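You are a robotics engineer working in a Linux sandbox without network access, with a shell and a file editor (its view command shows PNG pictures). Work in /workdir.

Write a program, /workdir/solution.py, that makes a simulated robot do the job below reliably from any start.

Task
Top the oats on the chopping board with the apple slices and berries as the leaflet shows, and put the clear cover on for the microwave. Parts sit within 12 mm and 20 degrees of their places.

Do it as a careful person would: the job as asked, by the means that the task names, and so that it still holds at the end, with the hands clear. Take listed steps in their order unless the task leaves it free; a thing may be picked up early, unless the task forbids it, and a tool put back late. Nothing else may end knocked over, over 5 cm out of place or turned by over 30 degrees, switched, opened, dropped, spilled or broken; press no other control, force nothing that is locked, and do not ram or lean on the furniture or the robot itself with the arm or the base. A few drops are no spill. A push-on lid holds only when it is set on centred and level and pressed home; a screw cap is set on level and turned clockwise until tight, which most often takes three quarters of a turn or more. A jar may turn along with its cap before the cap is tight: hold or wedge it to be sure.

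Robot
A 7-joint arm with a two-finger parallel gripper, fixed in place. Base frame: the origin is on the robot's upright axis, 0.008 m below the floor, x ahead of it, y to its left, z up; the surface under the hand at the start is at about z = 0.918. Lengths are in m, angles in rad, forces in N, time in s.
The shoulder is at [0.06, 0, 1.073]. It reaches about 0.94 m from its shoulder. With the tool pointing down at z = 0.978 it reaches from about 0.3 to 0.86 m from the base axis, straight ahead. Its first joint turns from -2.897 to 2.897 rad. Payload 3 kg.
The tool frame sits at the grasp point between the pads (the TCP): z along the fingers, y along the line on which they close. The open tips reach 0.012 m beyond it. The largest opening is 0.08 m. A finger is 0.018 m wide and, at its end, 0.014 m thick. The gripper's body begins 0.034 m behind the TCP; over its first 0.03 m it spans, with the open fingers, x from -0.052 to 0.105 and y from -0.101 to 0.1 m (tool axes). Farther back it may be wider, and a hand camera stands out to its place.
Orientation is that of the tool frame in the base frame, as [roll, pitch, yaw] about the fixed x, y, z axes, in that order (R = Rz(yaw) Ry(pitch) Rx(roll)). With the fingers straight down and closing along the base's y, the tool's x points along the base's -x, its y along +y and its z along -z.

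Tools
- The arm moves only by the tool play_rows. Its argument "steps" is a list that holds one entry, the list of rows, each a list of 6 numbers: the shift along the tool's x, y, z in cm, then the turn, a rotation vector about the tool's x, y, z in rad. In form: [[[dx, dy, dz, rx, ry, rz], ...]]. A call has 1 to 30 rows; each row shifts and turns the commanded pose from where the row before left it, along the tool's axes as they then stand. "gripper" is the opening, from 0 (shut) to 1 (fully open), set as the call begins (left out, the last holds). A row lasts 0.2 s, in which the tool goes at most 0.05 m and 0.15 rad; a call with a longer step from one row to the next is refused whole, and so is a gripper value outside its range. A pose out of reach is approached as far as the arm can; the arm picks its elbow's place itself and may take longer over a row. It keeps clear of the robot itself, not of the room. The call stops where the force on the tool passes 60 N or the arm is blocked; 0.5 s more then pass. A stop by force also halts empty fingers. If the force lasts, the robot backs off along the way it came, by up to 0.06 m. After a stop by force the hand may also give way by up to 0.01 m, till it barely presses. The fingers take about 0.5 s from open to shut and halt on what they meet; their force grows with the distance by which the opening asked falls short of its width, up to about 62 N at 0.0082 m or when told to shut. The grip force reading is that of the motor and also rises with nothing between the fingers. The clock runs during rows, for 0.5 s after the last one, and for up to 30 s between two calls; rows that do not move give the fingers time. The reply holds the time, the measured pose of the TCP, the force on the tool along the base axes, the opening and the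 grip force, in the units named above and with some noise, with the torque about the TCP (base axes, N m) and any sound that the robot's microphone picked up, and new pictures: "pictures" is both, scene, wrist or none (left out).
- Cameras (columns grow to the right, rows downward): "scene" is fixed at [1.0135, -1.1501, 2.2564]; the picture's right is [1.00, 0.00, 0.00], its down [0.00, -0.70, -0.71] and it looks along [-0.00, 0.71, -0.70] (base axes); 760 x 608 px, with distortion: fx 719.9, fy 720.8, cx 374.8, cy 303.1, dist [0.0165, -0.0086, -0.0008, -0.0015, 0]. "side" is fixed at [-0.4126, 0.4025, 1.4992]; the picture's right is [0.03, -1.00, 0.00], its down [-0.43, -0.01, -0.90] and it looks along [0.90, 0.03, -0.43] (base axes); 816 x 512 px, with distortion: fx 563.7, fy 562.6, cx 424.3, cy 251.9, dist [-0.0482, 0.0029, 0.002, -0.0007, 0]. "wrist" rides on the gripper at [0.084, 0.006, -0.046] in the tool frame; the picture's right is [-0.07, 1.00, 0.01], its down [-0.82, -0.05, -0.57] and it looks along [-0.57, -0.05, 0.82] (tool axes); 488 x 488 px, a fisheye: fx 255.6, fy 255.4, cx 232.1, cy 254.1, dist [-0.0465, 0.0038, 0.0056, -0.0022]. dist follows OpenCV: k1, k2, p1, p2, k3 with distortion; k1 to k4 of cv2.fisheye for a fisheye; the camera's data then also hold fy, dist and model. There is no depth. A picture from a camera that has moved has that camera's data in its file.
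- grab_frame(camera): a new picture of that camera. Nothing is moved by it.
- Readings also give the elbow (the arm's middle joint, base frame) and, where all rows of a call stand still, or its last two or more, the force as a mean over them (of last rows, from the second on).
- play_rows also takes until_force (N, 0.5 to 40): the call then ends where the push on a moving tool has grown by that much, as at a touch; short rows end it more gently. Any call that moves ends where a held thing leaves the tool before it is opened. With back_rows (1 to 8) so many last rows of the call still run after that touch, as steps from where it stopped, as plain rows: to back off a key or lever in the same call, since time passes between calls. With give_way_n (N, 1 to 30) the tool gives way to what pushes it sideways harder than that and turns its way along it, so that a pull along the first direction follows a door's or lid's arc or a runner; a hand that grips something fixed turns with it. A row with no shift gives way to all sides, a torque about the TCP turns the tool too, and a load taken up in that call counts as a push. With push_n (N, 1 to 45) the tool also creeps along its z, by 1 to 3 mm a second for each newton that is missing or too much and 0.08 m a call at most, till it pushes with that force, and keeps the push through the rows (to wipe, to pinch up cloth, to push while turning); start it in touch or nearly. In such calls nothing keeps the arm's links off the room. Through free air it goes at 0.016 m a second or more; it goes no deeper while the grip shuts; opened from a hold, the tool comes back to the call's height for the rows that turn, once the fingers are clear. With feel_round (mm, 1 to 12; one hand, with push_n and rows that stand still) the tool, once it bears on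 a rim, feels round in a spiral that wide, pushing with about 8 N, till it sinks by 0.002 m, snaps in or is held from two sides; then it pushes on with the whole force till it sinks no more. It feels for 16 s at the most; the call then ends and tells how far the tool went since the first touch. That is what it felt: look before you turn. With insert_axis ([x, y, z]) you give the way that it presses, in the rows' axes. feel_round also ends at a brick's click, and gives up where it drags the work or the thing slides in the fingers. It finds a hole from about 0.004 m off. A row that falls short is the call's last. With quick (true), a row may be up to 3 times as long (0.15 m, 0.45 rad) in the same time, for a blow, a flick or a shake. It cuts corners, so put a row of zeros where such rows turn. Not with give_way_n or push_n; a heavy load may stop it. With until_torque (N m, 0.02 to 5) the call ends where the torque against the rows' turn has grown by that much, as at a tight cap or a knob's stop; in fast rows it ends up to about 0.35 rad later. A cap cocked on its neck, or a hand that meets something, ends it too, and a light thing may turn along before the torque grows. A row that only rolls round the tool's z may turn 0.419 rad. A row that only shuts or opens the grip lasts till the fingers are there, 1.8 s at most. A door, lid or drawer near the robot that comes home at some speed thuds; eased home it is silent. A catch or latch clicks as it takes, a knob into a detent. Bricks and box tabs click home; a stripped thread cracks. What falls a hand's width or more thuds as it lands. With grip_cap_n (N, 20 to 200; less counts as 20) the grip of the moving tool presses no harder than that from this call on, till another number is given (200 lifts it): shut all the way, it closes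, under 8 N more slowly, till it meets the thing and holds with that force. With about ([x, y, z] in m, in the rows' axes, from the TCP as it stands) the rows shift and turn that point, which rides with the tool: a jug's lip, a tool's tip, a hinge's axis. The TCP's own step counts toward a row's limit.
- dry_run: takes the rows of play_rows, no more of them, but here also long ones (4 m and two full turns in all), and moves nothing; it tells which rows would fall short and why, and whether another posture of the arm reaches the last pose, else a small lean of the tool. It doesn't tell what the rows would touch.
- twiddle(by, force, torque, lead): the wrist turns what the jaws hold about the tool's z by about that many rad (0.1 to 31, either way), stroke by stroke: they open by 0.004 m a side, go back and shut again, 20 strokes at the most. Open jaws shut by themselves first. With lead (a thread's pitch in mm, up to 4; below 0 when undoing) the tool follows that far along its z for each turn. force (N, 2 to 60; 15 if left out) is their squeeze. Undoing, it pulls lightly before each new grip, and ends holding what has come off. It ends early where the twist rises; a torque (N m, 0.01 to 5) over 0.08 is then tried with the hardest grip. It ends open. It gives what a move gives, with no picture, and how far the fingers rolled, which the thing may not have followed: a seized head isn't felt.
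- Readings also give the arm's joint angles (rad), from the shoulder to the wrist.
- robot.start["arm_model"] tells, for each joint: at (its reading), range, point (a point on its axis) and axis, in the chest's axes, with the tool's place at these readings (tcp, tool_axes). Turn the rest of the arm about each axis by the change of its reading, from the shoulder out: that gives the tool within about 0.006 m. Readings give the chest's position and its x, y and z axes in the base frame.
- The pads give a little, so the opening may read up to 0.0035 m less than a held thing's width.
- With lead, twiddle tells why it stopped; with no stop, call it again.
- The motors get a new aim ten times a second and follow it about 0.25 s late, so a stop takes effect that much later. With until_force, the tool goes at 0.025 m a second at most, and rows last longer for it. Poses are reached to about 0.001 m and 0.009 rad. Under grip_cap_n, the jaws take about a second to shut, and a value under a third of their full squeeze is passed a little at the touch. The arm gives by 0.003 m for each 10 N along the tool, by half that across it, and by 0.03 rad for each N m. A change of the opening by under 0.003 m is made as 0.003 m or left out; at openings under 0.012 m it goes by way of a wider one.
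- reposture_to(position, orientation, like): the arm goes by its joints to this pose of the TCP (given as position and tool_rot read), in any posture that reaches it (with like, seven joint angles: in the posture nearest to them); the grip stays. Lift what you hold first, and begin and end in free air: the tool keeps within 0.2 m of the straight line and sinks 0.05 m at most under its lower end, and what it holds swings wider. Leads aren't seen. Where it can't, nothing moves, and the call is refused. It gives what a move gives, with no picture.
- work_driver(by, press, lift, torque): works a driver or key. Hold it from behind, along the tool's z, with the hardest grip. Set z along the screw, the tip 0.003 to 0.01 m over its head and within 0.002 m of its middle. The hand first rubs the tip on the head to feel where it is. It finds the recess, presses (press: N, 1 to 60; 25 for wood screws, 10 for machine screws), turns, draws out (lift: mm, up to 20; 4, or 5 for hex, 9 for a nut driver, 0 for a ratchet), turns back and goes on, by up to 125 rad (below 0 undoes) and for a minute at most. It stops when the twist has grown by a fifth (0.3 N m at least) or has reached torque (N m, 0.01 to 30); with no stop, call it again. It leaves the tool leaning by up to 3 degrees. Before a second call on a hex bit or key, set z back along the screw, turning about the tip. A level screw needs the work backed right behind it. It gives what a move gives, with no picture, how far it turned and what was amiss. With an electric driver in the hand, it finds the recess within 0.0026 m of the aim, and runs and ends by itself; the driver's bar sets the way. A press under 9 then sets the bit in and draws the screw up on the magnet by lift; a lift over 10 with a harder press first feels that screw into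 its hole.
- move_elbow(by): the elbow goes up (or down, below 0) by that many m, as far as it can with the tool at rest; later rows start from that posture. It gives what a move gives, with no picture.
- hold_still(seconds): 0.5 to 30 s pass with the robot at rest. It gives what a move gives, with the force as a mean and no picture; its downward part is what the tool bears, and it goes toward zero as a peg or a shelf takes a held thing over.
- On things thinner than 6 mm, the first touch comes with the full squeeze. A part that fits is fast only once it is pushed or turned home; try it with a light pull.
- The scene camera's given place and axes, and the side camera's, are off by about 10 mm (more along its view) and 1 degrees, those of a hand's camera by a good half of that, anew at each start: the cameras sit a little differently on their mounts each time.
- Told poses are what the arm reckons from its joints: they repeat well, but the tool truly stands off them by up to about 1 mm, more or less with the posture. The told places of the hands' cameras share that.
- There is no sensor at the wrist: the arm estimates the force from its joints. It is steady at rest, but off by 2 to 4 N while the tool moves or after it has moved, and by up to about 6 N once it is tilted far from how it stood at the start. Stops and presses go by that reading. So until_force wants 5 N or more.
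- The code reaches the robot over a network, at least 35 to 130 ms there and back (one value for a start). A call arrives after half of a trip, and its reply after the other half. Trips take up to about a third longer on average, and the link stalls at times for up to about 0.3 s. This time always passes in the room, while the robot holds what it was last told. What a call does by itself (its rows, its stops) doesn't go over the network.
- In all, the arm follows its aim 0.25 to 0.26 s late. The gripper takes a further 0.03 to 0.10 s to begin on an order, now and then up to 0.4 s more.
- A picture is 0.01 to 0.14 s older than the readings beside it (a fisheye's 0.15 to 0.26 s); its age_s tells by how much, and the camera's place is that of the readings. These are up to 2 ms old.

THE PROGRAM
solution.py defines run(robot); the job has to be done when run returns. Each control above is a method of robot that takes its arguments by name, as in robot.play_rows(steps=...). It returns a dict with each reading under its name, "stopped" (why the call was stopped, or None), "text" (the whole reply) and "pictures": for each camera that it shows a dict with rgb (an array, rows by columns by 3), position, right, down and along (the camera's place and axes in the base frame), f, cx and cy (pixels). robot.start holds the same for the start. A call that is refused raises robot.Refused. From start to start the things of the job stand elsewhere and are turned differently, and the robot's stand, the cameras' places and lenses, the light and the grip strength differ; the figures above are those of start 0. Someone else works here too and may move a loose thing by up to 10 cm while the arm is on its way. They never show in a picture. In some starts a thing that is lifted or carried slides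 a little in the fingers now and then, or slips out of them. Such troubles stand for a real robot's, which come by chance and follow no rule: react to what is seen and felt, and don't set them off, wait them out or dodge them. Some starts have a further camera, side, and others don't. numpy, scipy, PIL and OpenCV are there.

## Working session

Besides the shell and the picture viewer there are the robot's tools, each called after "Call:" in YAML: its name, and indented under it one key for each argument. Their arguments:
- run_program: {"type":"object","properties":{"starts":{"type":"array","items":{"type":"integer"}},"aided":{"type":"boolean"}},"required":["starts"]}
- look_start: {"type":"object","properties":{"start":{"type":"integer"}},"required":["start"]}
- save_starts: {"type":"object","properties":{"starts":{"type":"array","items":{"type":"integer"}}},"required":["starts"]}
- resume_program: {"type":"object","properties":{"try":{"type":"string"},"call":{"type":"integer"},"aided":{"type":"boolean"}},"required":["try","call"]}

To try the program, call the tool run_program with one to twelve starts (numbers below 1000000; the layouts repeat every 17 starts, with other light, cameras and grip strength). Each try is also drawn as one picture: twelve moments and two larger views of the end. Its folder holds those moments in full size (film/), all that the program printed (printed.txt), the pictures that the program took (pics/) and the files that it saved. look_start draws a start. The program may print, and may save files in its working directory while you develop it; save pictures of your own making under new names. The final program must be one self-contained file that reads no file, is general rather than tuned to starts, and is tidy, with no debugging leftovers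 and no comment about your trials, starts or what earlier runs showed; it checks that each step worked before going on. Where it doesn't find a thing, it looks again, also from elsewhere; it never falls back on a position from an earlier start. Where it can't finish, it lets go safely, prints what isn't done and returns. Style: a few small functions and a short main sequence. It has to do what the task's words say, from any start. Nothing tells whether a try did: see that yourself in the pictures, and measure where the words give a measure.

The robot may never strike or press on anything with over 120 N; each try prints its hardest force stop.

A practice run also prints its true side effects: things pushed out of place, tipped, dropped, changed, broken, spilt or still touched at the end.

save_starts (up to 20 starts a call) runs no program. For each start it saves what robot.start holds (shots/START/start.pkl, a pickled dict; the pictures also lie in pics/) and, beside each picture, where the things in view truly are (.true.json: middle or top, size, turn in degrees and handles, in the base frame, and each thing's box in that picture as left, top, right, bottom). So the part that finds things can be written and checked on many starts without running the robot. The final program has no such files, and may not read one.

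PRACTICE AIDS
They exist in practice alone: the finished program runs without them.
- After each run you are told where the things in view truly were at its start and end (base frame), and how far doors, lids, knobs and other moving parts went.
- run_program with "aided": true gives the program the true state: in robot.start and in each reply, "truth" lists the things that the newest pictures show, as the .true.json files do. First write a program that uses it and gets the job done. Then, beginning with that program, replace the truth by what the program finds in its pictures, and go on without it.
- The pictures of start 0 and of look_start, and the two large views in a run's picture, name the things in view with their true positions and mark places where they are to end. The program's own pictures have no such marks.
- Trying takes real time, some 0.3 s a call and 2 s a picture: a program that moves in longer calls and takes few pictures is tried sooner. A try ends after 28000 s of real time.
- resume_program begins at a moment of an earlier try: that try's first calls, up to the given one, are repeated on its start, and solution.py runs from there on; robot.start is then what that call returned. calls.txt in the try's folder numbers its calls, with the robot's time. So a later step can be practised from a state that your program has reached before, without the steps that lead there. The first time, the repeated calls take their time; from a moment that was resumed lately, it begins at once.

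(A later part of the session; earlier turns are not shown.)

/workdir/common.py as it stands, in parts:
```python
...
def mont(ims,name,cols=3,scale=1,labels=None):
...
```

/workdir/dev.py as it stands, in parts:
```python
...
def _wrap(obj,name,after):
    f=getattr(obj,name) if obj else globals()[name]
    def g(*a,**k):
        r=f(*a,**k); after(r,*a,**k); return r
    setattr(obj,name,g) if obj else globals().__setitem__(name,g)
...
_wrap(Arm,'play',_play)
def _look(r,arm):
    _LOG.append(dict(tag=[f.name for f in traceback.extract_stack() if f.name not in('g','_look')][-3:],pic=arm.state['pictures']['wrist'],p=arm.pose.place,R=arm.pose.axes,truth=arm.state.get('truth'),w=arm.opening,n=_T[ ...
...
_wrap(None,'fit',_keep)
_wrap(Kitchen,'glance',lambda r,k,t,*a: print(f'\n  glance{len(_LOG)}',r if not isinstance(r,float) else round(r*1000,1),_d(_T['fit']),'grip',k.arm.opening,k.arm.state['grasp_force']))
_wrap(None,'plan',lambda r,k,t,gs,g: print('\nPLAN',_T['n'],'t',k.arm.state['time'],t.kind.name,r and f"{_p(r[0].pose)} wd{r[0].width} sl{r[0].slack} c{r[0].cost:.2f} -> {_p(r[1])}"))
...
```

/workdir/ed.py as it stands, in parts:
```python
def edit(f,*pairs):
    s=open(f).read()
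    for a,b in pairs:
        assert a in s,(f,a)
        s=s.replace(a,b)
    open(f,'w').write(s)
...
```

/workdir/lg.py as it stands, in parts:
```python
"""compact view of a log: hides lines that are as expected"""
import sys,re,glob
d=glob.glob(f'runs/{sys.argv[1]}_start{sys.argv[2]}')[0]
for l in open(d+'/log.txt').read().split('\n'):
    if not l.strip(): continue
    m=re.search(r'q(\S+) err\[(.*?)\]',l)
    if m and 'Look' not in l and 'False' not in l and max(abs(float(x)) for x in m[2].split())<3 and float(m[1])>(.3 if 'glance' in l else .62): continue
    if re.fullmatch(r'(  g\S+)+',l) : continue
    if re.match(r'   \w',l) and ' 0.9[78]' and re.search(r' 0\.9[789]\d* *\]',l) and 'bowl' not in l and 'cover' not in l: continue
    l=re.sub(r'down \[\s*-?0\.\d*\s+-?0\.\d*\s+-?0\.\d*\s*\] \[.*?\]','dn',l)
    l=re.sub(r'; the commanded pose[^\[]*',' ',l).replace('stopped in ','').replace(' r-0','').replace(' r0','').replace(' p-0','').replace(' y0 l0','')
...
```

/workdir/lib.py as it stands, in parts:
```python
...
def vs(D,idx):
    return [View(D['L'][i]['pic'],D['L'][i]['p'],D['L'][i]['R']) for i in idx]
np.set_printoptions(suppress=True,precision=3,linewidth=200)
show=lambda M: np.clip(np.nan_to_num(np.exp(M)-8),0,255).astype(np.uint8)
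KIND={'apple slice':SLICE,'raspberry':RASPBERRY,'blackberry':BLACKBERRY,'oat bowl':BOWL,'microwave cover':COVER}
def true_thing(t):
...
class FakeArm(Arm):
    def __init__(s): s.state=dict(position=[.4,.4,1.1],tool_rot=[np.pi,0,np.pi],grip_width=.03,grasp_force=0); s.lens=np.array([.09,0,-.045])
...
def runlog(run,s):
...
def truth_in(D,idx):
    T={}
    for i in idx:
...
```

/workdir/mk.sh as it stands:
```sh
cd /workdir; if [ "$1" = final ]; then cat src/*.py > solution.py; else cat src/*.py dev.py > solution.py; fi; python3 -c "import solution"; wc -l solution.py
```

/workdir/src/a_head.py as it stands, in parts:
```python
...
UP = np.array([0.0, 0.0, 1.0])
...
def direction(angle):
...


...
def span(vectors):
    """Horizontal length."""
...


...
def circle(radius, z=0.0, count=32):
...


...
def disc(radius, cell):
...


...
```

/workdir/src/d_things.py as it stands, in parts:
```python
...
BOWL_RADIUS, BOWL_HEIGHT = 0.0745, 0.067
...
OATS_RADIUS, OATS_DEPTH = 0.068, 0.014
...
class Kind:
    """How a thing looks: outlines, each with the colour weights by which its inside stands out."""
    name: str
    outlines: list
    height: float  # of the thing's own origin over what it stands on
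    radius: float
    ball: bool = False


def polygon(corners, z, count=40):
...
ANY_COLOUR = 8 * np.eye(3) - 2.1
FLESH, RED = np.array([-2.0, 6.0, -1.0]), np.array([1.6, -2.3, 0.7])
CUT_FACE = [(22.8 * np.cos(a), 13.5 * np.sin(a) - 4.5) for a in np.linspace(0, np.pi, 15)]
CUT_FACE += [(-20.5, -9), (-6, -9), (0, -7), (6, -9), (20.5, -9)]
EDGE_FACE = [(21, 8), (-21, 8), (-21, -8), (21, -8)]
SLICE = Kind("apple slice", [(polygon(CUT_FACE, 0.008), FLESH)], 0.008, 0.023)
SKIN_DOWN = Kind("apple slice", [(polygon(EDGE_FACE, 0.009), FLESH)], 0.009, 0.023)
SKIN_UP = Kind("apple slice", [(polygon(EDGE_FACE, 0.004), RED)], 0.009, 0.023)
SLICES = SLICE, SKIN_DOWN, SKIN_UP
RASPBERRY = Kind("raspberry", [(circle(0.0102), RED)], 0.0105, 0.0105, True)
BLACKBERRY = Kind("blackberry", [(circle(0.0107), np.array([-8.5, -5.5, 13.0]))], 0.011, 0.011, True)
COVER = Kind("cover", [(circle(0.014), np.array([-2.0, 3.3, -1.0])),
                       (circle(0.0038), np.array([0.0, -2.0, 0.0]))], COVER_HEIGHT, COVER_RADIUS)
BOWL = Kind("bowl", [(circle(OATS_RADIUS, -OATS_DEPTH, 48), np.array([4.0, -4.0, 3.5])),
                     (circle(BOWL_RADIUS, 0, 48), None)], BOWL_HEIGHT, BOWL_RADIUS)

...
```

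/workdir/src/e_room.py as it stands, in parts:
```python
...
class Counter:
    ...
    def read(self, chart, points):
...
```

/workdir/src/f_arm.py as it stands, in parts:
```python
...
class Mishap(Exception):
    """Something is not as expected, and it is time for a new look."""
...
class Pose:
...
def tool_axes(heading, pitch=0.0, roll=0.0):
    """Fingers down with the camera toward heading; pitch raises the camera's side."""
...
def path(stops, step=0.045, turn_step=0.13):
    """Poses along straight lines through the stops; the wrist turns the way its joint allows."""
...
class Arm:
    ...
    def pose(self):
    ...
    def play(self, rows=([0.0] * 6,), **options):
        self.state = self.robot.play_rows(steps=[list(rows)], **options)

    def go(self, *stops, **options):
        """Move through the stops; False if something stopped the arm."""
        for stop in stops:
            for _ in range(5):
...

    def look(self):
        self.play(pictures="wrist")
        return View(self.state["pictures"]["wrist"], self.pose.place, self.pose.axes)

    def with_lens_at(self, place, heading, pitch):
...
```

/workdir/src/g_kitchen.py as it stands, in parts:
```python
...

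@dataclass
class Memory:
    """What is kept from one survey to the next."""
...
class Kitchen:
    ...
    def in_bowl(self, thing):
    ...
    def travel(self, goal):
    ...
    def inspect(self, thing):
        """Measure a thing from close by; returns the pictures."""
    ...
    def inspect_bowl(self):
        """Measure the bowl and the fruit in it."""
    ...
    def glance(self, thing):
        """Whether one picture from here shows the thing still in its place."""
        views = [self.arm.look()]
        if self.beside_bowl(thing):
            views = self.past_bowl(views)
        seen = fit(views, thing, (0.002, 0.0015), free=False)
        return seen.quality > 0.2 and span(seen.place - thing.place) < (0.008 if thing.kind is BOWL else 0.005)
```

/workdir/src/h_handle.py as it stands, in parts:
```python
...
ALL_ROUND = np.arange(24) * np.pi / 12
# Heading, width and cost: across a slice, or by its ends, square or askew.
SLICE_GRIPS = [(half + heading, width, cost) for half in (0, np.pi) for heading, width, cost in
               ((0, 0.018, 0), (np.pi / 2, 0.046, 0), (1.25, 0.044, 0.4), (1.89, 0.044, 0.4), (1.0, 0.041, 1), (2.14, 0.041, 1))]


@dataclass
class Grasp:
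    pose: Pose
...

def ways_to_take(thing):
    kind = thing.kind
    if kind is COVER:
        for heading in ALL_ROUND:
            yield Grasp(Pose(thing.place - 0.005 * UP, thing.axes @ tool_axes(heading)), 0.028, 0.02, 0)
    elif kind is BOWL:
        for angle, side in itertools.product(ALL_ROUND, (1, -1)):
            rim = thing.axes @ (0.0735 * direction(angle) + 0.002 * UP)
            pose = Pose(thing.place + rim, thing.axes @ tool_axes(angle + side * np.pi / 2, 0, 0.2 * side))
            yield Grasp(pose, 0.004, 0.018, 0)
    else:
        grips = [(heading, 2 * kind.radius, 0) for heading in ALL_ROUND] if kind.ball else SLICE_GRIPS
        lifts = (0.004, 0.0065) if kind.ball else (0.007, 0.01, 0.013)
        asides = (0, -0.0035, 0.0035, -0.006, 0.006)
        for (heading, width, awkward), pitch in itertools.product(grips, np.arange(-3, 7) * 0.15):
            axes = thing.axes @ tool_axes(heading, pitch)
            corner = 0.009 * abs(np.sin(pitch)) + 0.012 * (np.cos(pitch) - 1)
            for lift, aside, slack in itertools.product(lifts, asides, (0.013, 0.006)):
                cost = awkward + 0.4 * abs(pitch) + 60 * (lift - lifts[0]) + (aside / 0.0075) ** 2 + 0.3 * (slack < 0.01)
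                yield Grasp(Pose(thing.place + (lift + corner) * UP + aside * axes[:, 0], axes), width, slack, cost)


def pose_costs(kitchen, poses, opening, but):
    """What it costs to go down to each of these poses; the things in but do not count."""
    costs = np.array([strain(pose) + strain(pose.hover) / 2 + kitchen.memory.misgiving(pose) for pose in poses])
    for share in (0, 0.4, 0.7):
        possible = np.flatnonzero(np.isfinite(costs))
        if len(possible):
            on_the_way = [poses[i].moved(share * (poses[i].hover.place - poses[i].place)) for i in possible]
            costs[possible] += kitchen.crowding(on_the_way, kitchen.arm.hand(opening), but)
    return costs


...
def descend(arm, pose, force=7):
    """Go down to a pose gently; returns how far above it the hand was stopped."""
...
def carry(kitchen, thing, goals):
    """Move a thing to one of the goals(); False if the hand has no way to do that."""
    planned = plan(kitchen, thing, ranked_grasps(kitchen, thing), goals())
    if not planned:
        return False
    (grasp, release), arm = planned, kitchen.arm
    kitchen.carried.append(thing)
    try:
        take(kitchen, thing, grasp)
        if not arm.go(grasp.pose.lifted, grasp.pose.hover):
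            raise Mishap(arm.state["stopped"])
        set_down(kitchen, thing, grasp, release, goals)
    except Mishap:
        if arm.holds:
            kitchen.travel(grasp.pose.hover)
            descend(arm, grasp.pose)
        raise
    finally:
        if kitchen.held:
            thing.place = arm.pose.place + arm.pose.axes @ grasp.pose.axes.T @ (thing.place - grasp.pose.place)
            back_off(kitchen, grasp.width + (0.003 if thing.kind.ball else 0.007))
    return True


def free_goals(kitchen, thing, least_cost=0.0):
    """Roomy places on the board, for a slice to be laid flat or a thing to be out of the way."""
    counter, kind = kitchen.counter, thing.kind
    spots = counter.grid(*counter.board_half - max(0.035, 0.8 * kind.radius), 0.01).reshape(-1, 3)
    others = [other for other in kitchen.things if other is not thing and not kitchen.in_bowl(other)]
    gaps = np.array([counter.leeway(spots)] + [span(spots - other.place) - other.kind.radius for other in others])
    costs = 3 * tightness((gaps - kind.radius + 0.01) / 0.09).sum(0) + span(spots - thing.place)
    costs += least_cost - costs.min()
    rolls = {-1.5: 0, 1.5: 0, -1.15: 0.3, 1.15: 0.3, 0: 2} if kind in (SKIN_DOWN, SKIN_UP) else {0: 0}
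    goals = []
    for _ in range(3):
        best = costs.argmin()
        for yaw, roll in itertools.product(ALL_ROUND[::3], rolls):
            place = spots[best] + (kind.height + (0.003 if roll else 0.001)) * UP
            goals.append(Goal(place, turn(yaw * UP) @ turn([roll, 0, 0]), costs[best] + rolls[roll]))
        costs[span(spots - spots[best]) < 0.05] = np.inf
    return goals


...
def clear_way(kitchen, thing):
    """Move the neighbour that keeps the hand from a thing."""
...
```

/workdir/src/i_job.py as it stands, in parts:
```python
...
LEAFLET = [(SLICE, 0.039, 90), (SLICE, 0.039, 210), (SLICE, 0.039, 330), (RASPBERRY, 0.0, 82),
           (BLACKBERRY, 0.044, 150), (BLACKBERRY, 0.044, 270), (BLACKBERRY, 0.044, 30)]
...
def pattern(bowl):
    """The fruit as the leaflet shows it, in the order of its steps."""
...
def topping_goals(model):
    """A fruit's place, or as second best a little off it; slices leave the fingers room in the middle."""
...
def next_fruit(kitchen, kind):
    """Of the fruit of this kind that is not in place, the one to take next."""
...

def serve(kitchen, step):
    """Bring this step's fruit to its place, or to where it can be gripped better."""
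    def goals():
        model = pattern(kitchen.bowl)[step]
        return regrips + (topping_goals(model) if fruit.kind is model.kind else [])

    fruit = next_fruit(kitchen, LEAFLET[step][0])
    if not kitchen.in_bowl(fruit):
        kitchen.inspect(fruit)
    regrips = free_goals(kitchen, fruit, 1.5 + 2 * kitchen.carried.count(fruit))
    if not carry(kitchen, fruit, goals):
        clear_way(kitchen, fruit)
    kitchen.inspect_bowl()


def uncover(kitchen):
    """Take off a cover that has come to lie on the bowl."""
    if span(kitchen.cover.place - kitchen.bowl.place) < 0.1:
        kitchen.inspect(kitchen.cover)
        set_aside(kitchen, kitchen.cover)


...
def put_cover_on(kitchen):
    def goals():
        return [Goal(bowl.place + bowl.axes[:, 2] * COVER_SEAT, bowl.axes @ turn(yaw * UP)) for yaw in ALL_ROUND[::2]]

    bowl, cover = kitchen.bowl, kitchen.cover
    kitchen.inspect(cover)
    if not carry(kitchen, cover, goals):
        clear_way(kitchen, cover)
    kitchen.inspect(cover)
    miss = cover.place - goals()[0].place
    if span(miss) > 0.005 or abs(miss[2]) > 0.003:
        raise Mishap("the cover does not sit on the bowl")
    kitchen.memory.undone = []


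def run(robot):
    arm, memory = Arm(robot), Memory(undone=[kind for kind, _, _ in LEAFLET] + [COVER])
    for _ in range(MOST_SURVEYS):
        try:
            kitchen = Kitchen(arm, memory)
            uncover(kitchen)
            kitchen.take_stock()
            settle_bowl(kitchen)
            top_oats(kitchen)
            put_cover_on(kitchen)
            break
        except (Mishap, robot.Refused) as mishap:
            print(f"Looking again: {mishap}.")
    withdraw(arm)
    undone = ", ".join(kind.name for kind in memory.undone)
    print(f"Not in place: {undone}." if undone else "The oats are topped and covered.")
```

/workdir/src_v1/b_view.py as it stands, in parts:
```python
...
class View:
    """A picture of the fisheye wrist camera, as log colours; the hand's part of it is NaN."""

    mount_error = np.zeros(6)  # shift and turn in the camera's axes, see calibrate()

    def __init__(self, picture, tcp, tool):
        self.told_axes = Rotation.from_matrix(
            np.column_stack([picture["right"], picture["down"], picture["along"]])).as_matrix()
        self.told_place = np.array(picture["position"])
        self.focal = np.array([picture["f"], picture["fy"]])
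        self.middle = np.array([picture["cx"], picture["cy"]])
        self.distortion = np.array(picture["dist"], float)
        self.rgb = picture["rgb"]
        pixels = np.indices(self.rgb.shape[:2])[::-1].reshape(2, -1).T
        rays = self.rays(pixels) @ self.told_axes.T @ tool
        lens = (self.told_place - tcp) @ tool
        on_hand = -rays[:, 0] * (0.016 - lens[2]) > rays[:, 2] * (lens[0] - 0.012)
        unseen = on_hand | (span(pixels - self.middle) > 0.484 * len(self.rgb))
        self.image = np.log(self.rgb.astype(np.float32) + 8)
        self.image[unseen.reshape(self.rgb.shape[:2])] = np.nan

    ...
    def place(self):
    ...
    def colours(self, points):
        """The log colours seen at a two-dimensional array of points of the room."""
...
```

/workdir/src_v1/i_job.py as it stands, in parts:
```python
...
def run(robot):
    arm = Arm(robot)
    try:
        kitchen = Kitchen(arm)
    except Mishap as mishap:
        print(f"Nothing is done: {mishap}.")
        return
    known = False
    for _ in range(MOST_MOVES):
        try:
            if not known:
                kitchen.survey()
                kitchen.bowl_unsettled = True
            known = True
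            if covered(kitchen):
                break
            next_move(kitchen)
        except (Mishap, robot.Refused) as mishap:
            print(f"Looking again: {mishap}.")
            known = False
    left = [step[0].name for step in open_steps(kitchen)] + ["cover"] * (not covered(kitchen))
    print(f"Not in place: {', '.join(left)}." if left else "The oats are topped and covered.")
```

```bash
cd /workdir && cat common.py && cat > t14.py <<'E'
from lib import *
import os
ims=[]
for s in (113,115,117,118,16,116):
    D=runlog('019',s)
    idx=[i for i,l in enumerate(D['L']) if 'set_down' in l['tag'] and 'glance' in l['tag']]
    print(s,len(D['L']),idx[:12])
    for i in idx[:4]: ims.append(D['L'][i]['pic']['rgb'])
if os.path.exists('v/rel.png'): os.remove('v/rel.png')
mont(ims[:16],'rel')
E
python3 t14.py; python3 lg.py 019 116 | grep -v glance | head -40
```

```text
import pickle,json,numpy as np
def load(i):
    d=pickle.load(open(f'/workdir/shots/{i}/start.pkl','rb'))
    T={}
    for c in d['pictures']:
        for t in json.load(open(f'/workdir/shots/{i}/pics/000_{c}.true.json'))['things']:
            T[(t['name'],tuple(t['centre']))]=t
    return d,[T[k] for k in sorted(T)]
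import cv2
def mont(ims,name,cols=3,scale=1,labels=None):
    ims=[cv2.resize(m,None,fx=scale,fy=scale,interpolation=cv2.INTER_CUBIC if scale>1 else cv2.INTER_AREA) if scale!=1 else m.copy() for m in ims]
    ims=[np.ascontiguousarray(m if m.ndim==3 else np.dstack([m]*3)) for m in ims]
    if labels is not None:
        for m,l in zip(ims,labels): cv2.putText(m,str(l),(3,14),0,.5,(0,255,255),1)
    H=max(m.shape[0] for m in ims);W=max(m.shape[1] for m in ims)
    ims=[np.pad(m,((0,H-m.shape[0]),(0,W-m.shape[1]),(0,0))) for m in ims]
    while len(ims)%cols: ims.append(ims[0]*0)
    cv2.imwrite(f'/workdir/v/{name}.png',np.vstack([np.hstack(ims[i:i+cols]) for i in range(0,len(ims),cols)])[...,::-1])
ALL=list(range(17))+[24,31,33]
def data(s):
    D=pickle.load(open(f'/workdir/data/{s}.pkl','rb')); D['get']=lambda n:[t for t in D['S'] if t['name']==n]; return D
113 512 [32, 33, 41, 42, 46, 47, 51, 52, 56, 57, 82, 83]
115 515 [28, 29, 44, 45, 49, 50, 54, 55, 59, 60, 85, 86]
117 505 [25, 26, 34, 35, 39, 40, 44, 45, 49, 50, 75, 76]
118 513 [42, 43, 47, 48, 52, 53, 57, 58, 83, 84, 88, 89]
16 512 [42, 43, 47, 48, 52, 53, 57, 58, 83, 84, 88, 89]
116 476 [35, 36, 107, 108, 112, 113, 117, 118, 122, 123, 169, 170]
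SURVEY 35 0.899 51 
 bowl [0.474 0.44 0.980] y328 l0 q0.87 
 cover [0.321 0.579 0.979] q0.78 
 raspb [0.434 0.637 0.910] q0.85 
 apple [0.484 0.259 0.907] y34 l0 q0.99 
 apple [0.625 0.473 0.907] y319 l0 q0.98 
 apple(skin) [0.29 0.421 0.907] y117 l0 q0.98 
 black [0.663 0.341 0.910] q0.94 
 black [0.564 0.562 0.910] q0.84 
 black [0.469 0.616 0.910] q0.68
PLAN 36 t 66.9 bowl [0.547 0.437 0.982] h-92 r-11 w46 wd0.004 sl0.018 c0.00 -> [0.513 0.418 0.982] h-92 r-11 w45 down [-0.1 0.4 1.2] [-0.5, 0.5, 2.4] g0.0>4.1@60.0 g22.0>22.0@0.1
PLAN 71 t 131.3 apple slice [0.628 0.476 0.914] h-130 w10 wd0.046 sl0.013 c0.24 -> [0.615 0.429 0.929] h-135 w7 dn g0.0>44.4@17.0 dn g53.0>53.4@0.1
PLAN 100 t 178.4 apple slice [0.612 0.426 0.928] h136 w-82 wd0.018 sl0.013 c0.02 -> [0.463 0.455 0.982] h-122 w10 dn g0.0>17.7@16.6
 dn
PLAN 136 t 231.8 apple slice [0.284 0.418 0.915] h-152 w-34 wd0.046 sl0.006 c1.08 -> [0.575 0.327 0.934] h135 p66 w-77 dn g0.0>44.1@16.8 dn g53.0>52.8@0.1
PLAN 168 t 284.9 apple slice [0.571 0.330 0.942] h142 p52 w-70 wd0.046 sl0.013 c1.38 -> [0.400 0.418 0.999] h-92 p52 w37 dn g0.0>0.0@16.3 g59.0>59.2@0.0Looking again: the apple slice was not gripped.
SURVEY 213 0.9 50 
 bowl [0.441 0.419 0.981 ] y328 l0 q0.82 
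 cover [0.321 0.579 0.98 ] q0.78 
 raspb [0.434 0.637 0.910] q0.84 
 apple [0.484 0.259 0.908 ] y34 l0 q0.99 
 apple [0.576 0.325 0.922 ] y52 l0 q0.96 
 black [0.663 0.342 0.911 ] q0.92 
 black [0.564 0.562 0.911 ] q0.82 
 black [0.469 0.616 0.911 ] q0.65
PLAN 222 t 403.2 apple slice [0.577 0.326 0.929 ] h-56 w92 wd0.044 sl0.013 c0.41 -> [0.605 0.432 0.93 ] h-18 w123 dn g0.0>42.6@16.0 dn g51.0>50.5@0.1
PLAN 251 t 454.3 apple slice [0.605 0.430 0.929 ] h-2 w140 wd0.046 sl0.013 c0.02 -> [0.605 0.432 0.93 ] h-0 w142 dn g0.0>44.4@17.0 dn g53.0>53.4@0.0
PLAN 280 t 506.6 apple slice [0.602 0.434 0.942 ] h148 p43 w-70 wd0.041 sl0.013 c2.40 -> [0.397 0.418 0.999 ] h-125 p43 w4 dn g0.0>0.0@0.0 g54.0>53.6@0.1Looking again: the apple slice was not gripped.
SURVEY 327 0.900 51 
 bowl [0.441 0.420 0.981] y328 l0 q0.82 
 cover [0.321 0.580 0.980] q0.80 
 raspb [0.434 0.637 0.911 ] q0.88 
 apple [0.484 0.259 0.908] y34 l0 q0.99 
 apple [0.611 0.415 0.922] y113 l0 q0.96 
 black [0.662 0.341 0.911] q0.94 
 black [0.565 0.562 0.911] q0.78 
 black [0.47 0.616 0.911] q0.67
PLAN 336 t 631.8 apple slice [0.612 0.415 0.932] h112 p34 w-105 wd0.018 sl0.013 c0.42 -> [0.400 0.422 0.986] h178 p34 w-53 dn g0.0>17.7@16.3
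 dn
 dn
```

```bash
cd /workdir && sed -i "s/mont(ims\[:16\],'rel')/mont(ims[:16],'rel',4,0.75)/" t14.py && python3 t14.py >/dev/null; for s in 115 117 118 16; do python3 lg.py 019 $s | grep -E "PLAN|glance" | head -5; done
```

```text
PLAN 36 t 66.0 bowl [0.504 0.345 0.998] h-52 p0 r3 w90 wd0.004 sl0.018 c0.01 -> [0.547 0.416 0.987] h-52 r-11 w87 dn g0.0>5.6@31.7 g22.0>21.6@0.1
PLAN 67 t 129.7 apple slice [0.771 0.275 0.933] h-131 w28 wd0.018 sl0.013 c0.04 -> [0.465 0.404 0.987 ] h-52 w83 dn g0.0>17.8@17.9
 glance30 True bowl [0.488 0.373 0.985 ] y38 l0 q0.26 err[-2.2 1.2 0.5] tilt0 grip 0.017 18.7
PLAN 96 t 170.8 apple slice [0.612 0.521 0.933 ] h-162 w-26 wd0.046 sl0.013 c0.04 -> [0.526 0.565 0.934 ] h-135 w-5 dn g0.0>44.4@17.1 dn g53.0>53.4@0.1
PLAN 125 t 216.8 apple slice [0.526 0.565 0.933 ] h-43 w87 wd0.018 sl0.013 c0.01 -> [0.475 0.333 0.987 ] h-112 w29 dn g0.0>17.8@19.2
PLAN 36 t 66.7 bowl [0.421 0.444 0.994] h-84 r11 w45 wd0.004 sl0.018 c0.00 -> [0.411 0.450 0.994] h-84 r11 w44 dn g0.0>4.5@48.4 g22.0>22.5@0.1
PLAN 61 t 119.2 apple slice [0.583 0.302 0.940] h-87 w63 wd0.018 sl0.013 c0.00 -> [0.512 0.482 0.994] h-133 w0 dn g0.0>17.6@18.1
PLAN 90 t 161.8 apple slice [0.618 0.256 0.940] h-122 w34 wd0.018 sl0.013 c0.00 -> [0.443 0.461 0.994] h167 w-63 dn g0.0>17.6@18.5
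 glance36 False bowl [0.485 0.451 0.992] y317 l0 q0.11 err[ 1.3 -2.2 -1. ] tilt0 grip 0.017 17.7
 glance41 False bowl [0.482 0.452 0.992] y317 l0 q0.11 err[-1.6 -1.2 -1. ] tilt0 grip 0.017 18.4
PLAN 36 t 67.2 bowl [0.525 0.194 0.974] h-103 r-11 w54 wd0.004 sl0.018 c0.00 -> [0.642 0.240 0.988] h-103 r-11 w55 dn g0.0>4.7@67.0 g22.0>21.6@0.1
PLAN 71 t 135.4 apple slice [0.747 0.329 0.921] h141 w-64 wd0.046 sl0.013 c0.05 -> [0.384 0.667 0.936] h180 w-64 dn g0.0>44.2@16.2 dn g53.0>53.0@0.0
PLAN 101 t 200.8 apple slice [0.380 0.666 0.936 ] h179 p-17 w-65 wd0.046 sl0.013 c0.91 -> [0.381 0.664 0.939] h45 p49 w161 dn g0.0>44.2@15.4 down [-0.5 1. 1. ] [-0.1, 0.7, 2.2] g53.0>53.3@0.0
PLAN 132 t 282.3 apple slice [0.382 0.665 0.934] h-50 w66 wd0.018 sl0.013 c0.00 -> [0.596 0.220 0.988] h-56 w102 dn g0.0>17.7@18.9
 glance44 False bowl [0.568 0.258 0.986] y214 l0 q0.11 err[-4.4 4.2 -0.9] tilt0 grip 0.017 19.1
PLAN 36 t 62.0 bowl [0.544 0.222 0.992] h-93 p-5 r-3 w63 wd0.004 sl0.018 c0.00 -> [0.634 0.264 0.989] h-93 r-11 w62 dn g0.0>4.0@66.5 g22.0>21.8@0.0
PLAN 72 t 128.3 apple slice [0.751 0.334 0.923] h-39 p9 w115 wd0.046 sl0.013 c0.08 -> [0.383 0.667 0.938] h-0 p9 w116 dn g0.0>44.2@16.1 dn g53.0>53.2@0.2
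PLAN 102 t 183.8 apple slice [0.378 0.668 0.936] h179 p-17 w-65 wd0.046 sl0.013 c0.84 -> [0.380 0.664 0.940] h45 p49 w161 dn g0.0>44.0@19.0 dn g53.0>53.2@0.0
PLAN 133 t 263.8 apple slice [0.382 0.665 0.935] h-43 w73 wd0.018 sl0.013 c0.00 -> [0.581 0.232 0.989] h-64 w92 dn g0.0>17.8@18.9
 glance44 False bowl [0.563 0.273 0.987] y206 l0 q0.00 err[ 0. 4.1 -0.2] tilt0 grip 0.017 18.5
```

View /workdir/v/rel.png

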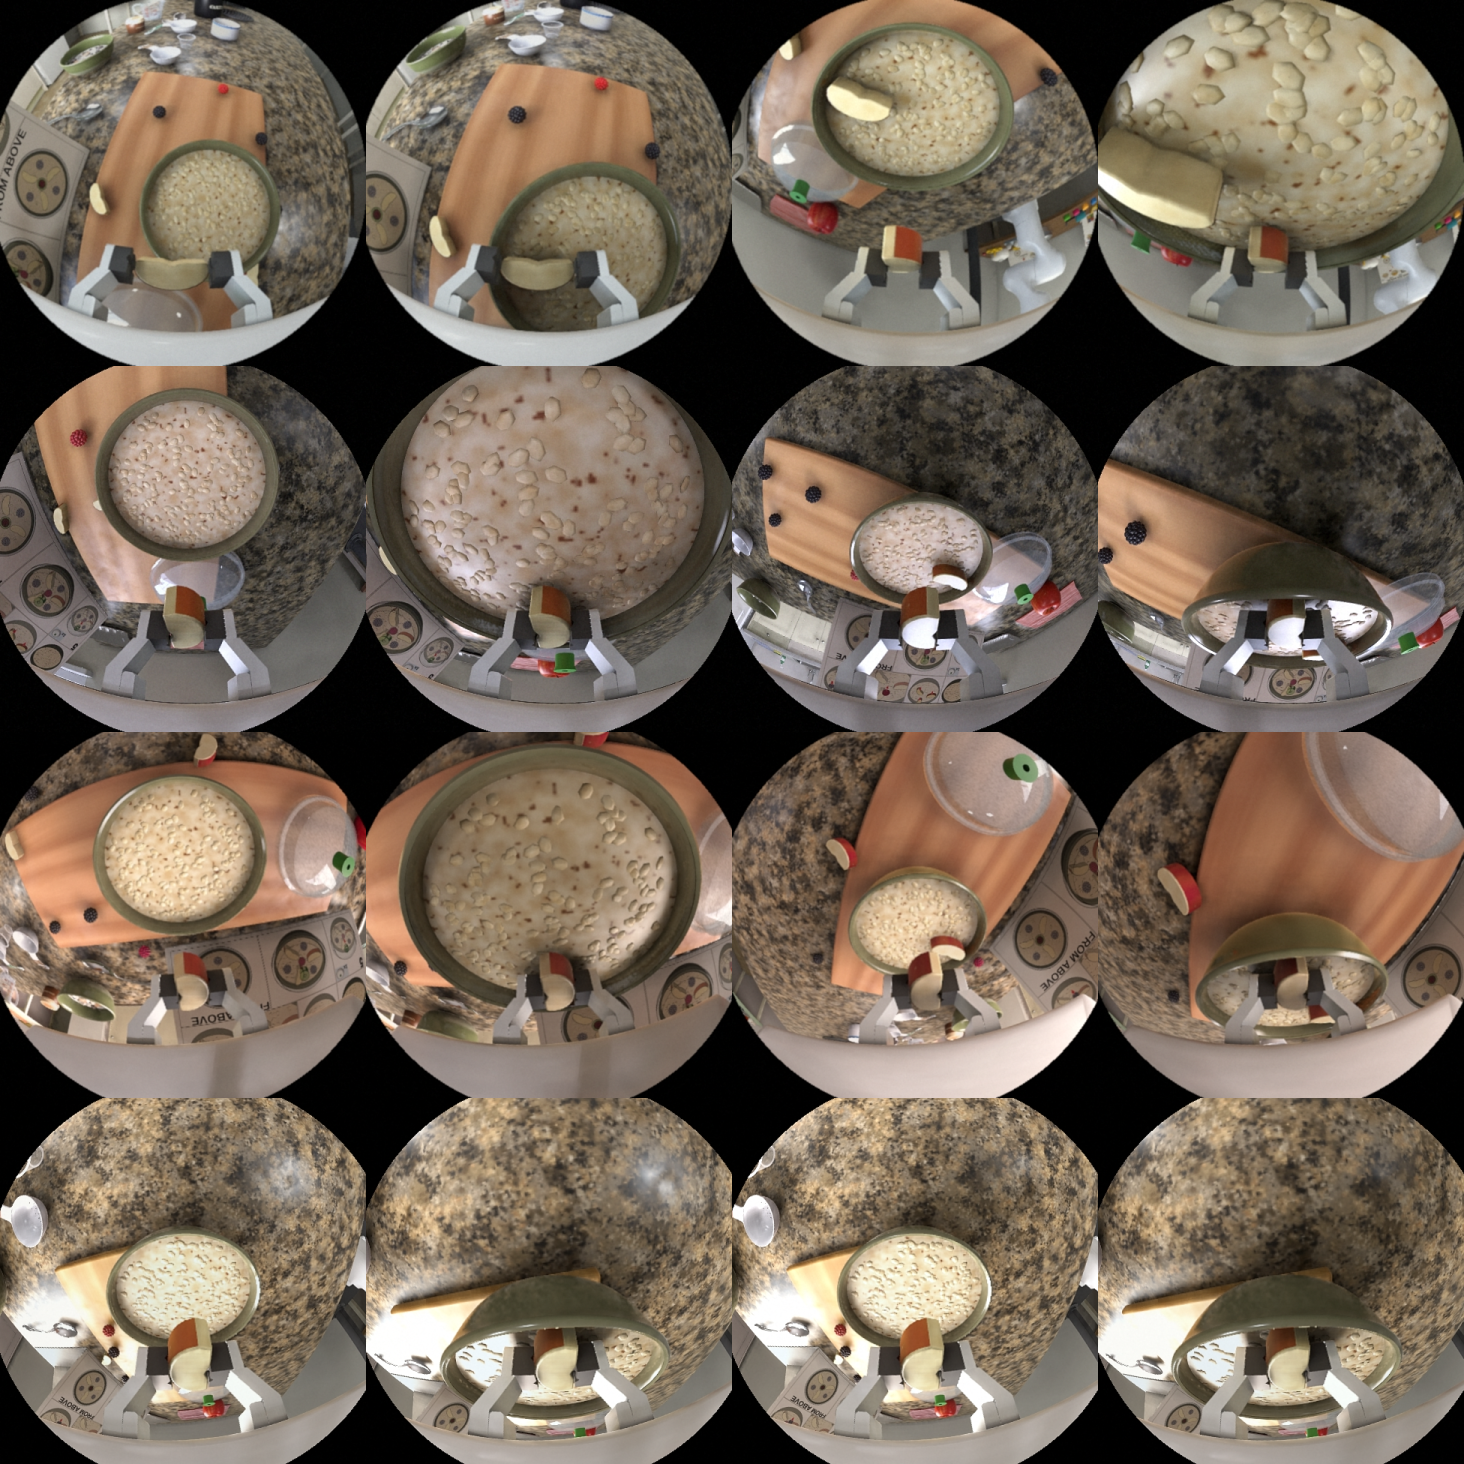

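```bash
cd /workdir
cat > t14.py <<'E'
from lib import *
def oats_edge(view,places,margin=0.002):
    img=np.log(view.rgb.astype(np.float32)+8); v=copy.copy(view)
    px=np.indices(img.shape[:2])[::-1].reshape(2,-1).T
    img[(span(px-view.middle)>0.484*488).reshape(488,488)]=np.nan; v.image=img
    a,b=(v.colours(places[:,None]+circle(OATS_RADIUS+m,-OATS_DEPTH,64)) for m in (-margin,margin))
    return np.nan_to_num(np.tanh((a-b)@[4,-4,3.5]/2)).mean(1)
for s in (113,115,117,118,16,116):
    D=runlog('019',s); seen=[]
    for i,l in enumerate(D['L']):
        if 'set_down' in l['tag'] and 'glance' in l['tag']:
            key=(tuple(np.round(l['p'],2)),round(l['R'][0,0],1))
            if key in seen: continue
            seen.append(key)
            b=[t for t in truth_in(D,[i]) if t['name']=='oat bowl']
            if not b: continue
            b=true_thing(b[0])[0]; v=vs(D,[i])[0]
            sh=disc(0.1,0.002); t=time.time(); sc=oats_edge(v,b.place+sh); r=span(sh)
            print(s,i,'dz %.3f'%(l['p'][2]-b.place[2]),'near %.2f'%sc[r<.008].max(),'far %.2f'%sc[r>.015].max(),sh[sc.argmax()][:2],'%.2f'%(time.time()-t))
E
python3 t14.py
```

```text
113 32 dz 0.077 near 0.52 far 0.13 [0. 0.] 0.11
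113 33 dz 0.018 near 0.40 far 0.16 [0. 0.] 0.08
113 41 dz 0.088 near 0.58 far 0.18 [0. 0.] 0.08
113 42 dz 0.006 near 0.26 far 0.19 [0.002 0.   ] 0.08
113 46 dz 0.088 near 0.59 far 0.18 [0. 0.] 0.08
113 47 dz 0.007 near 0.31 far 0.19 [0.002 0.   ] 0.09
115 28 dz 0.089 near 0.73 far 0.28 [-0.002  0.   ] 0.09
115 29 dz 0.003 near 0.48 far 0.17 [-0.002  0.   ] 0.09
115 44 dz 0.088 near 0.67 far 0.19 [-0.002  0.   ] 0.08
115 45 dz 0.003 near 0.41 far 0.26 [0.    0.002] 0.08
115 55 dz 0.003 near 0.41 far 0.23 [0.    0.002] 0.08
115 59 dz 0.087 near 0.66 far 0.18 [0. 0.] 0.08
117 25 dz 0.086 near 0.61 far 0.16 [ 0.    -0.002] 0.08
117 26 dz 0.002 near 0.50 far 0.20 [ 0.    -0.002] 0.08
117 34 dz 0.086 near 0.42 far 0.21 [ 0.    -0.002] 0.08
117 35 dz 0.001 near 0.37 far 0.18 [-0.002  0.   ] 0.08
117 45 dz 0.002 near 0.36 far 0.18 [0. 0.] 0.08
117 444 dz 0.086 near 0.43 far 0.19 [ 0.    -0.002] 0.08
118 42 dz 0.088 near 0.57 far 0.24 [0. 0.] 0.07
118 43 dz 0.001 near 0.48 far 0.18 [-0.002  0.004] 0.07
118 47 dz 0.087 near 0.58 far 0.26 [0. 0.] 0.08
118 175 dz 0.086 near 0.59 far 0.24 [0. 0.] 0.08
16 42 dz 0.089 near 0.65 far 0.28 [0. 0.] 0.08
16 43 dz 0.002 near 0.39 far 0.22 [0. 0.] 0.08
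16 47 dz 0.087 near 0.65 far 0.25 [0. 0.] 0.08
16 124 dz 0.086 near 0.66 far 0.26 [0. 0.] 0.08
16 125 dz 0.001 near 0.36 far 0.22 [0. 0.] 0.08
16 165 dz 0.087 near 0.70 far 0.26 [0. 0.] 0.08
16 288 dz 0.086 near 0.64 far 0.26 [ 0.002 -0.002] 0.08
16 293 dz 0.087 near 0.63 far 0.26 [0. 0.] 0.08
16 294 dz 0.001 near 0.36 far 0.23 [0. 0.] 0.08
16 299 dz 0.002 near 0.35 far 0.22 [ 0.    -0.002] 0.08
16 304 dz 0.001 near 0.36 far 0.22 [0. 0.] 0.08
16 369 dz 0.088 near 0.64 far 0.25 [0. 0.] 0.08
16 374 dz 0.086 near 0.65 far 0.25 [0. 0.] 0.08
116 35 dz 0.089 near 0.72 far 0.14 [0. 0.] 0.08
116 36 dz 0.003 near 0.56 far 0.18 [0. 0.] 0.08
116 107 dz 0.079 near 0.42 far 0.17 [-0.002  0.   ] 0.08
116 108 dz 0.006 near 0.22 far 0.23 [0.034 0.004] 0.08
116 169 dz 0.088 near 0.65 far 0.18 [-0.002 -0.002] 0.08
116 170 dz 0.005 near 0.28 far 0.19 [-0.002  0.   ] 0.09
116 211 dz 0.004 near 0.27 far 0.20 [-0.002  0.   ] 0.09
116 307 dz 0.085 near 0.67 far 0.19 [0. 0.] 0.08
```

```bash
cd /workdir && cat ed.py && cat t8.py && cat > p1.py <<'E'
from ed import *
edit('b_view','''    """A picture of the fisheye wrist camera, as log colours; the hand's part of it is NaN."""
''','''    """A picture of the fisheye wrist camera, as log colours; NaN up to hand_end on the tool's z."""
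''')
edit('b_view','def __init__(self, picture, tcp, tool):','def __init__(self, picture, tcp, tool, hand_end):')
edit('b_view','(0.016 - lens[2])','(hand_end - lens[2])')
edit('f_arm','''    def look(self):
        self.play(pictures="wrist")
        return View(self.state["pictures"]["wrist"], self.pose.place, self.pose.axes)
''','''    def look(self, hand_end=0.016):
        self.play(pictures="wrist")
        return View(self.state["pictures"]["wrist"], self.pose.place, self.pose.axes, hand_end)
''')
edit('f_arm','''        self.state = self.robot.play_rows(steps=[list(rows)], **options)
''','''        try:
            self.state = self.robot.play_rows(steps=[list(rows)], **options)
        except self.robot.Refused as refusal:
            raise Mishap(refusal) from None
''')
edit('g_kitchen','''        return seen.quality > 0.2 and span(seen.place - thing.place) < (0.008 if thing.kind is BOWL else 0.005)
''','''        return seen.quality > 0.2 and span(seen.place - thing.place) < 0.005

    def glance_at_bowl(self):
        """As glance, by the edge of the oats, which shows beside the fingers even from inside the bowl."""
        view, shifts = self.arm.look(hand_end=-0.03), disc(0.11, 0.002)
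        inner, outer = (view.colours(self.bowl.place + shifts[:, None] + circle(radius, -OATS_DEPTH, 64))
                        for radius in (OATS_RADIUS - 0.002, OATS_RADIUS + 0.002))
        scores = np.nan_to_num(np.tanh((inner - outer) @ OATS / 2)).mean(1)
        return scores[span(shifts) < 0.006].max() > 0.7 * scores.max()
''')
edit('g_kitchen','''        """Whether one picture from here shows the thing still in its place."""
''','''        """Whether one picture from here shows the thing still in its place."""
        if thing is self.bowl:
            return self.glance_at_bowl()
''')
edit('d_things','''FLESH, RED = np.array([-2.0, 6.0, -1.0]), np.array([1.6, -2.3, 0.7])
''','''FLESH, RED, OATS = np.array([[-2.0, 6.0, -1.0], [1.6, -2.3, 0.7], [4.0, -4.0, 3.5]])
''')
edit('d_things','''BOWL = Kind("bowl", [(circle(OATS_RADIUS, -OATS_DEPTH, 48), np.array([4.0, -4.0, 3.5])),
                     (circle(BOWL_RADIUS, 0, 48), None)], BOWL_HEIGHT, BOWL_RADIUS)''','''BOWL = Kind("bowl", [(circle(OATS_RADIUS, -OATS_DEPTH, 48), OATS),
                     (circle(BOWL_RADIUS, 0, 48), None)], BOWL_HEIGHT, BOWL_RADIUS)''')
edit('d_things','''    ball: bool = False
''','''    ball: bool = False
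    skin: tuple = (0, 0, 0)  # the way that a slice's skin faces, in its own axes
''')
edit('d_things','FLESH)], 0.008, 0.023)','FLESH)], 0.008, 0.023, skin=(0, 1, 0))')
edit('d_things','FLESH)], 0.009, 0.023)','FLESH)], 0.009, 0.023, skin=(0, 0, -1))')
edit('d_things','RED)], 0.009, 0.023)','RED)], 0.009, 0.023, skin=(0, 0, 1))')
edit('d_things','0.0105, 0.0105, True)','0.0105, 0.0105, ball=True)')
edit('d_things','0.011, 0.011, True)','0.011, 0.011, ball=True)')
E
python3 p1.py; sed -i "s/D\['L'\]\[i\]\['R'\]) for i in idx/D['L'][i]['R'],0.016) for i in idx/" lib.py
```

```text
def edit(f,*pairs):
    s=open(f).read()
    for a,b in pairs:
        assert a in s,(f,a)
        s=s.replace(a,b)
    open(f,'w').write(s)
def between(f,a,b,new):
    s=open(f).read(); i=s.index(a); j=s.index(b,i) if b else len(s); open(f,'w').write(s[:i]+new+s[j:])
from lib import *
from multiprocessing import Pool
cv2.setNumThreads(1)
def one(s):
    k,D=fake(s); k.counter.chart(k.things); out=[]; t0=time.time()
    for t in k.things:
        i=min(range(14,len(D['L']),3),key=lambda i:span(D['L'][i]['tag'][1]-t.place)); V=vs(D,range(i,i+3))
        vars(t).update(vars(k.measure(V if t.kind in (BOWL,COVER) else k.past_bowl(V),t)))
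        if t.quality<.62: out.append(f'[q {t.kind.name} {t.quality:.2f}]')
    def d(r): return 'NONE' if not r else f"{r[0].cost:.1f}"+(f"({pp(r[0].pose)[8:]} wd{r[0].width*1000:.0f})" if r[0].cost>.6 else '')
    g=bowl_goal(k)
    if g:
        r=plan(k,k.bowl,ranked_grasps(k,k.bowl),[g]); out.append(f'BOWL {d(r)} by {span(g.place-k.bowl.place):.3f}'); k.bowl=Thing(BOWL,g.place,k.bowl.yaw)
    for i,st in enumerate(LEAFLET):
        t=[f for f in k.fruit if f.kind.name==st[0].name and not k.in_bowl(f)][0]; m=pattern(k.bowl)[i]
        G=free_goals(k,t,1.5)+(topping_goals(m) if t.kind is st[0] else []); r=plan(k,t,ranked_grasps(k,t),G)
        if not r or span(r[1].place-m.place)>.03: out.append(f'{t.kind.name[0]}-aside {d(r)}'+(why(k,t) if not r else ''))
        else:
            e=r[1].place-m.place-(r[0].pose.place-t.place); out.append(f'{t.kind.name[0]} {d(r)}+{ranked_releases(k,t,r[0],G)[0][0]:.1f}'+(f'<{span(e)*1000:.0f},{e[2]*1000:.0f}>' if np.linalg.norm(e)>.003 else ''))
        vars(t).update(vars(m))
    return f'{s}: '+' | '.join(out)+' t%d'%(time.time()-t0)
with Pool(2) as p:
    for r in p.imap(one,[int(a) for a in sys.argv[1:]] or ALL): print(r)Traceback (most recent call last):
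  File "/workdir/p1.py", line 2, in <module>
    edit('b_view','''    """A picture of the fisheye wrist camera, as log colours; the hand's part of it is NaN."""
    ~~~~^^^^^^^^^^^^^^^^^^^^^^^^^^^^^^^^^^^^^^^^^^^^^^^^^^^^^^^^^^^^^^^^^^^^^^^^^^^^^^^^^^^^^^^^^^^^^^^^^^^^^^^^^^^
    ''','''    """A picture of the fisheye wrist camera, as log colours; NaN up to hand_end on the tool's z."""
    ^^^^^^^^^^^^^^^^^^^^^^^^^^^^^^^^^^^^^^^^^^^^^^^^^^^^^^^^^^^^^^^^^^^^^^^^^^^^^^^^^^^^^^^^^^^^^^^^^^^^^^^^^^^
    ''')
    ^^^^
  File "/workdir/ed.py", line 2, in edit
    s=open(f).read()
      ~~~~^^^
FileNotFoundError: [Errno 2] No such file or directory: 'b_view'
```

```bash
cd /workdir && cat > ed.py <<'E'
def _f(f): return f if '.' in f else f'/workdir/src/{f}.py'
def edit(f,a,b):
    s=open(_f(f)).read(); assert s.count(a)==1,(f,a,s.count(a)); open(_f(f),'w').write(s.replace(a,b))
def between(f,a,b,new):
    s=open(_f(f)).read(); i=s.index(a); j=s.index(b,i) if b else len(s); open(_f(f),'w').write(s[:i]+new+s[j:])
E
python3 p1.py && cat > p2.py <<'E'
from ed import *
edit('g_kitchen','''        inner, outer = (view.colours(self.bowl.place + shifts[:, None] + circle(radius, -OATS_DEPTH, 64))
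                        for radius in (OATS_RADIUS - 0.002, OATS_RADIUS + 0.002))
''','''        rings = [circle(OATS_RADIUS + margin, -OATS_DEPTH, 64) @ self.bowl.axes.T for margin in (-0.002, 0.002)]
        inner, outer = (view.colours(self.bowl.place + shifts[:, None] + ring) for ring in rings)
''')
between('h_handle','# Heading, width and cost','@dataclass\nclass Grasp','''# Heading, width and cost: across a slice, or by its ends, square or askew.
SLICE_GRIPS = [(half + heading, width, cost) for half in (0, np.pi) for heading, width, cost in
               ((0, 0.018, 0), (np.pi / 2, 0.046, 0), (1.25, 0.044, 0.4), (1.89, 0.044, 0.4),
                (1.0, 0.041, 1.5), (2.14, 0.041, 1.5))]


''')
between('h_handle','def ways_to_take','def pose_costs','''def fruit_grasps(fruit):
    """Grasps in which the fruit's widest spot lies on the pads, more or less deep and aside."""
    kind = fruit.kind
    grips = [(heading, 2 * kind.radius, 0) for heading in ALL_ROUND] if kind.ball else SLICE_GRIPS
    depths = (0.004, 0.0065, 0.008) if kind.ball else (0.004, 0.007, 0.01)
    for (heading, width, awkward), pitch in itertools.product(grips, np.arange(-3, 7) * 0.15):
        axes = fruit.axes @ tool_axes(heading, pitch)
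        spot = fruit.place + fruit.axes @ (0.003 * (kind is SLICE) * UP - 0.004 * (width > 0.03) * np.array(kind.skin))
        for depth, aside, slack in itertools.product(depths, (0, -0.0035, 0.0035, -0.006, 0.006), (0.013, 0.006)):
            cost = awkward + 0.4 * abs(pitch) + 60 * (depth - 0.004) + 0.3 * (slack < 0.01)
            cost += (1 + 3 * awkward) * (aside / 0.0075) ** 2
            yield Grasp(Pose(spot - axes @ [aside, 0, depth], axes), width, slack, cost)


def ways_to_take(thing):
    if thing.kind is COVER:
        for heading in ALL_ROUND:
            yield Grasp(Pose(thing.place - 0.005 * UP, thing.axes @ tool_axes(heading)), 0.028, 0.02, 0)
    elif thing.kind is BOWL:
        for angle, side in itertools.product(ALL_ROUND, (1, -1)):
            rim = thing.axes @ (0.0735 * direction(angle) + 0.002 * UP)
            pose = Pose(thing.place + rim, thing.axes @ tool_axes(angle + side * np.pi / 2, 0, 0.2 * side))
            yield Grasp(pose, 0.004, 0.018, 0)
    else:
        yield from fruit_grasps(thing)


''')
edit('h_handle','''        if arm.holds:
            kitchen.travel(grasp.pose.hover)
            descend(arm, grasp.pose)
        raise''','''        if kitchen.held:
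            kitchen.travel(grasp.pose.hover)
            descend(arm, grasp.pose if arm.holds else grasp.pose.lifted)
        raise''')
between('i_job','def serve','def uncover','''def regrip_goals(kitchen, fruit, model):
    """Places from which the fruit can be gripped anew, best turned as it is to lie."""
    goals = free_goals(kitchen, fruit, 1.2 + 2 * kitchen.carried.count(fruit))
    for goal in goals:
        goal.cost += 0.5 * span(goal.axes @ fruit.kind.skin - model.axes @ model.kind.skin)
    return goals


def serve(kitchen, step):
    """Bring this step's fruit to its place, or to where it can be gripped better."""
    def goals():
        model = pattern(kitchen.bowl)[step]
        return regrip_goals(kitchen, fruit, model) + (topping_goals(model) if fruit.kind is model.kind else [])

    fruit = next_fruit(kitchen, LEAFLET[step][0])
    if not kitchen.in_bowl(fruit):
        kitchen.inspect(fruit)
    if not carry(kitchen, fruit, goals):
        clear_way(kitchen, fruit)
    kitchen.inspect_bowl()


''')
edit('i_job','''    kitchen.inspect(cover)
    if not carry(kitchen, cover, goals):
        clear_way(kitchen, cover)
''','''    for _ in range(3):
        kitchen.inspect(cover)
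        if carry(kitchen, cover, goals):
            break
        clear_way(kitchen, cover)
''')
edit('i_job','except (Mishap, robot.Refused) as mishap','except Mishap as mishap')
edit('dev.py',"def _look(r,arm):","def _look(r,arm,**k):")
edit('dev.py',"_wrap(Kitchen,'glance',lambda r,k,t,*a: print(","_wrap(Kitchen,'glance',lambda r,k,t,*a: print(f' B{len(_LOG)}{r} {k.arm.opening*1000:.1f}@{k.arm.state[\"grasp_force\"]}',end='') if t.kind is BOWL else print(")
edit('t8.py',"G=free_goals(k,t,1.5)","G=regrip_goals(k,t,m)")
E
python3 p2.py && sh mk.sh && export OMP_NUM_THREADS=1 OPENBLAS_NUM_THREADS=1 && time python3 t8.py 0 1 2 3 4 5 6 7 8 9 10 11 12 13 14 15 16
```

```text
1306 solution.pymultiprocessing.pool.RemoteTraceback: 
"""
Traceback (most recent call last):
  File "/workdir/t8.py", line 16, in one
    G=regrip_goals(k,t,m)+(topping_goals(m) if t.kind is st[0] else []); r=plan(k,t,ranked_grasps(k,t),G)
      ~~~~~~~~~~~~^^^^^^^
  File "<string>", line 1177, in regrip_goals
AttributeError: 'Kitchen' object has no attribute 'carried'
"""

The above exception was the direct cause of the following exception:

Traceback (most recent call last):
  File "/workdir/t8.py", line 23, in <module>
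    for r in p.imap(one,[int(a) for a in sys.argv[1:]] or ALL): print(r)
             ~~~~~~^^^^^^^^^^^^^^^^^^^^^^^^^^^^^^^^^^^^^^^^^^^
AttributeError: 'Kitchen' object has no attribute 'carried'

real	0m12.666s
user	0m23.437s
sys	0m1.069s
```

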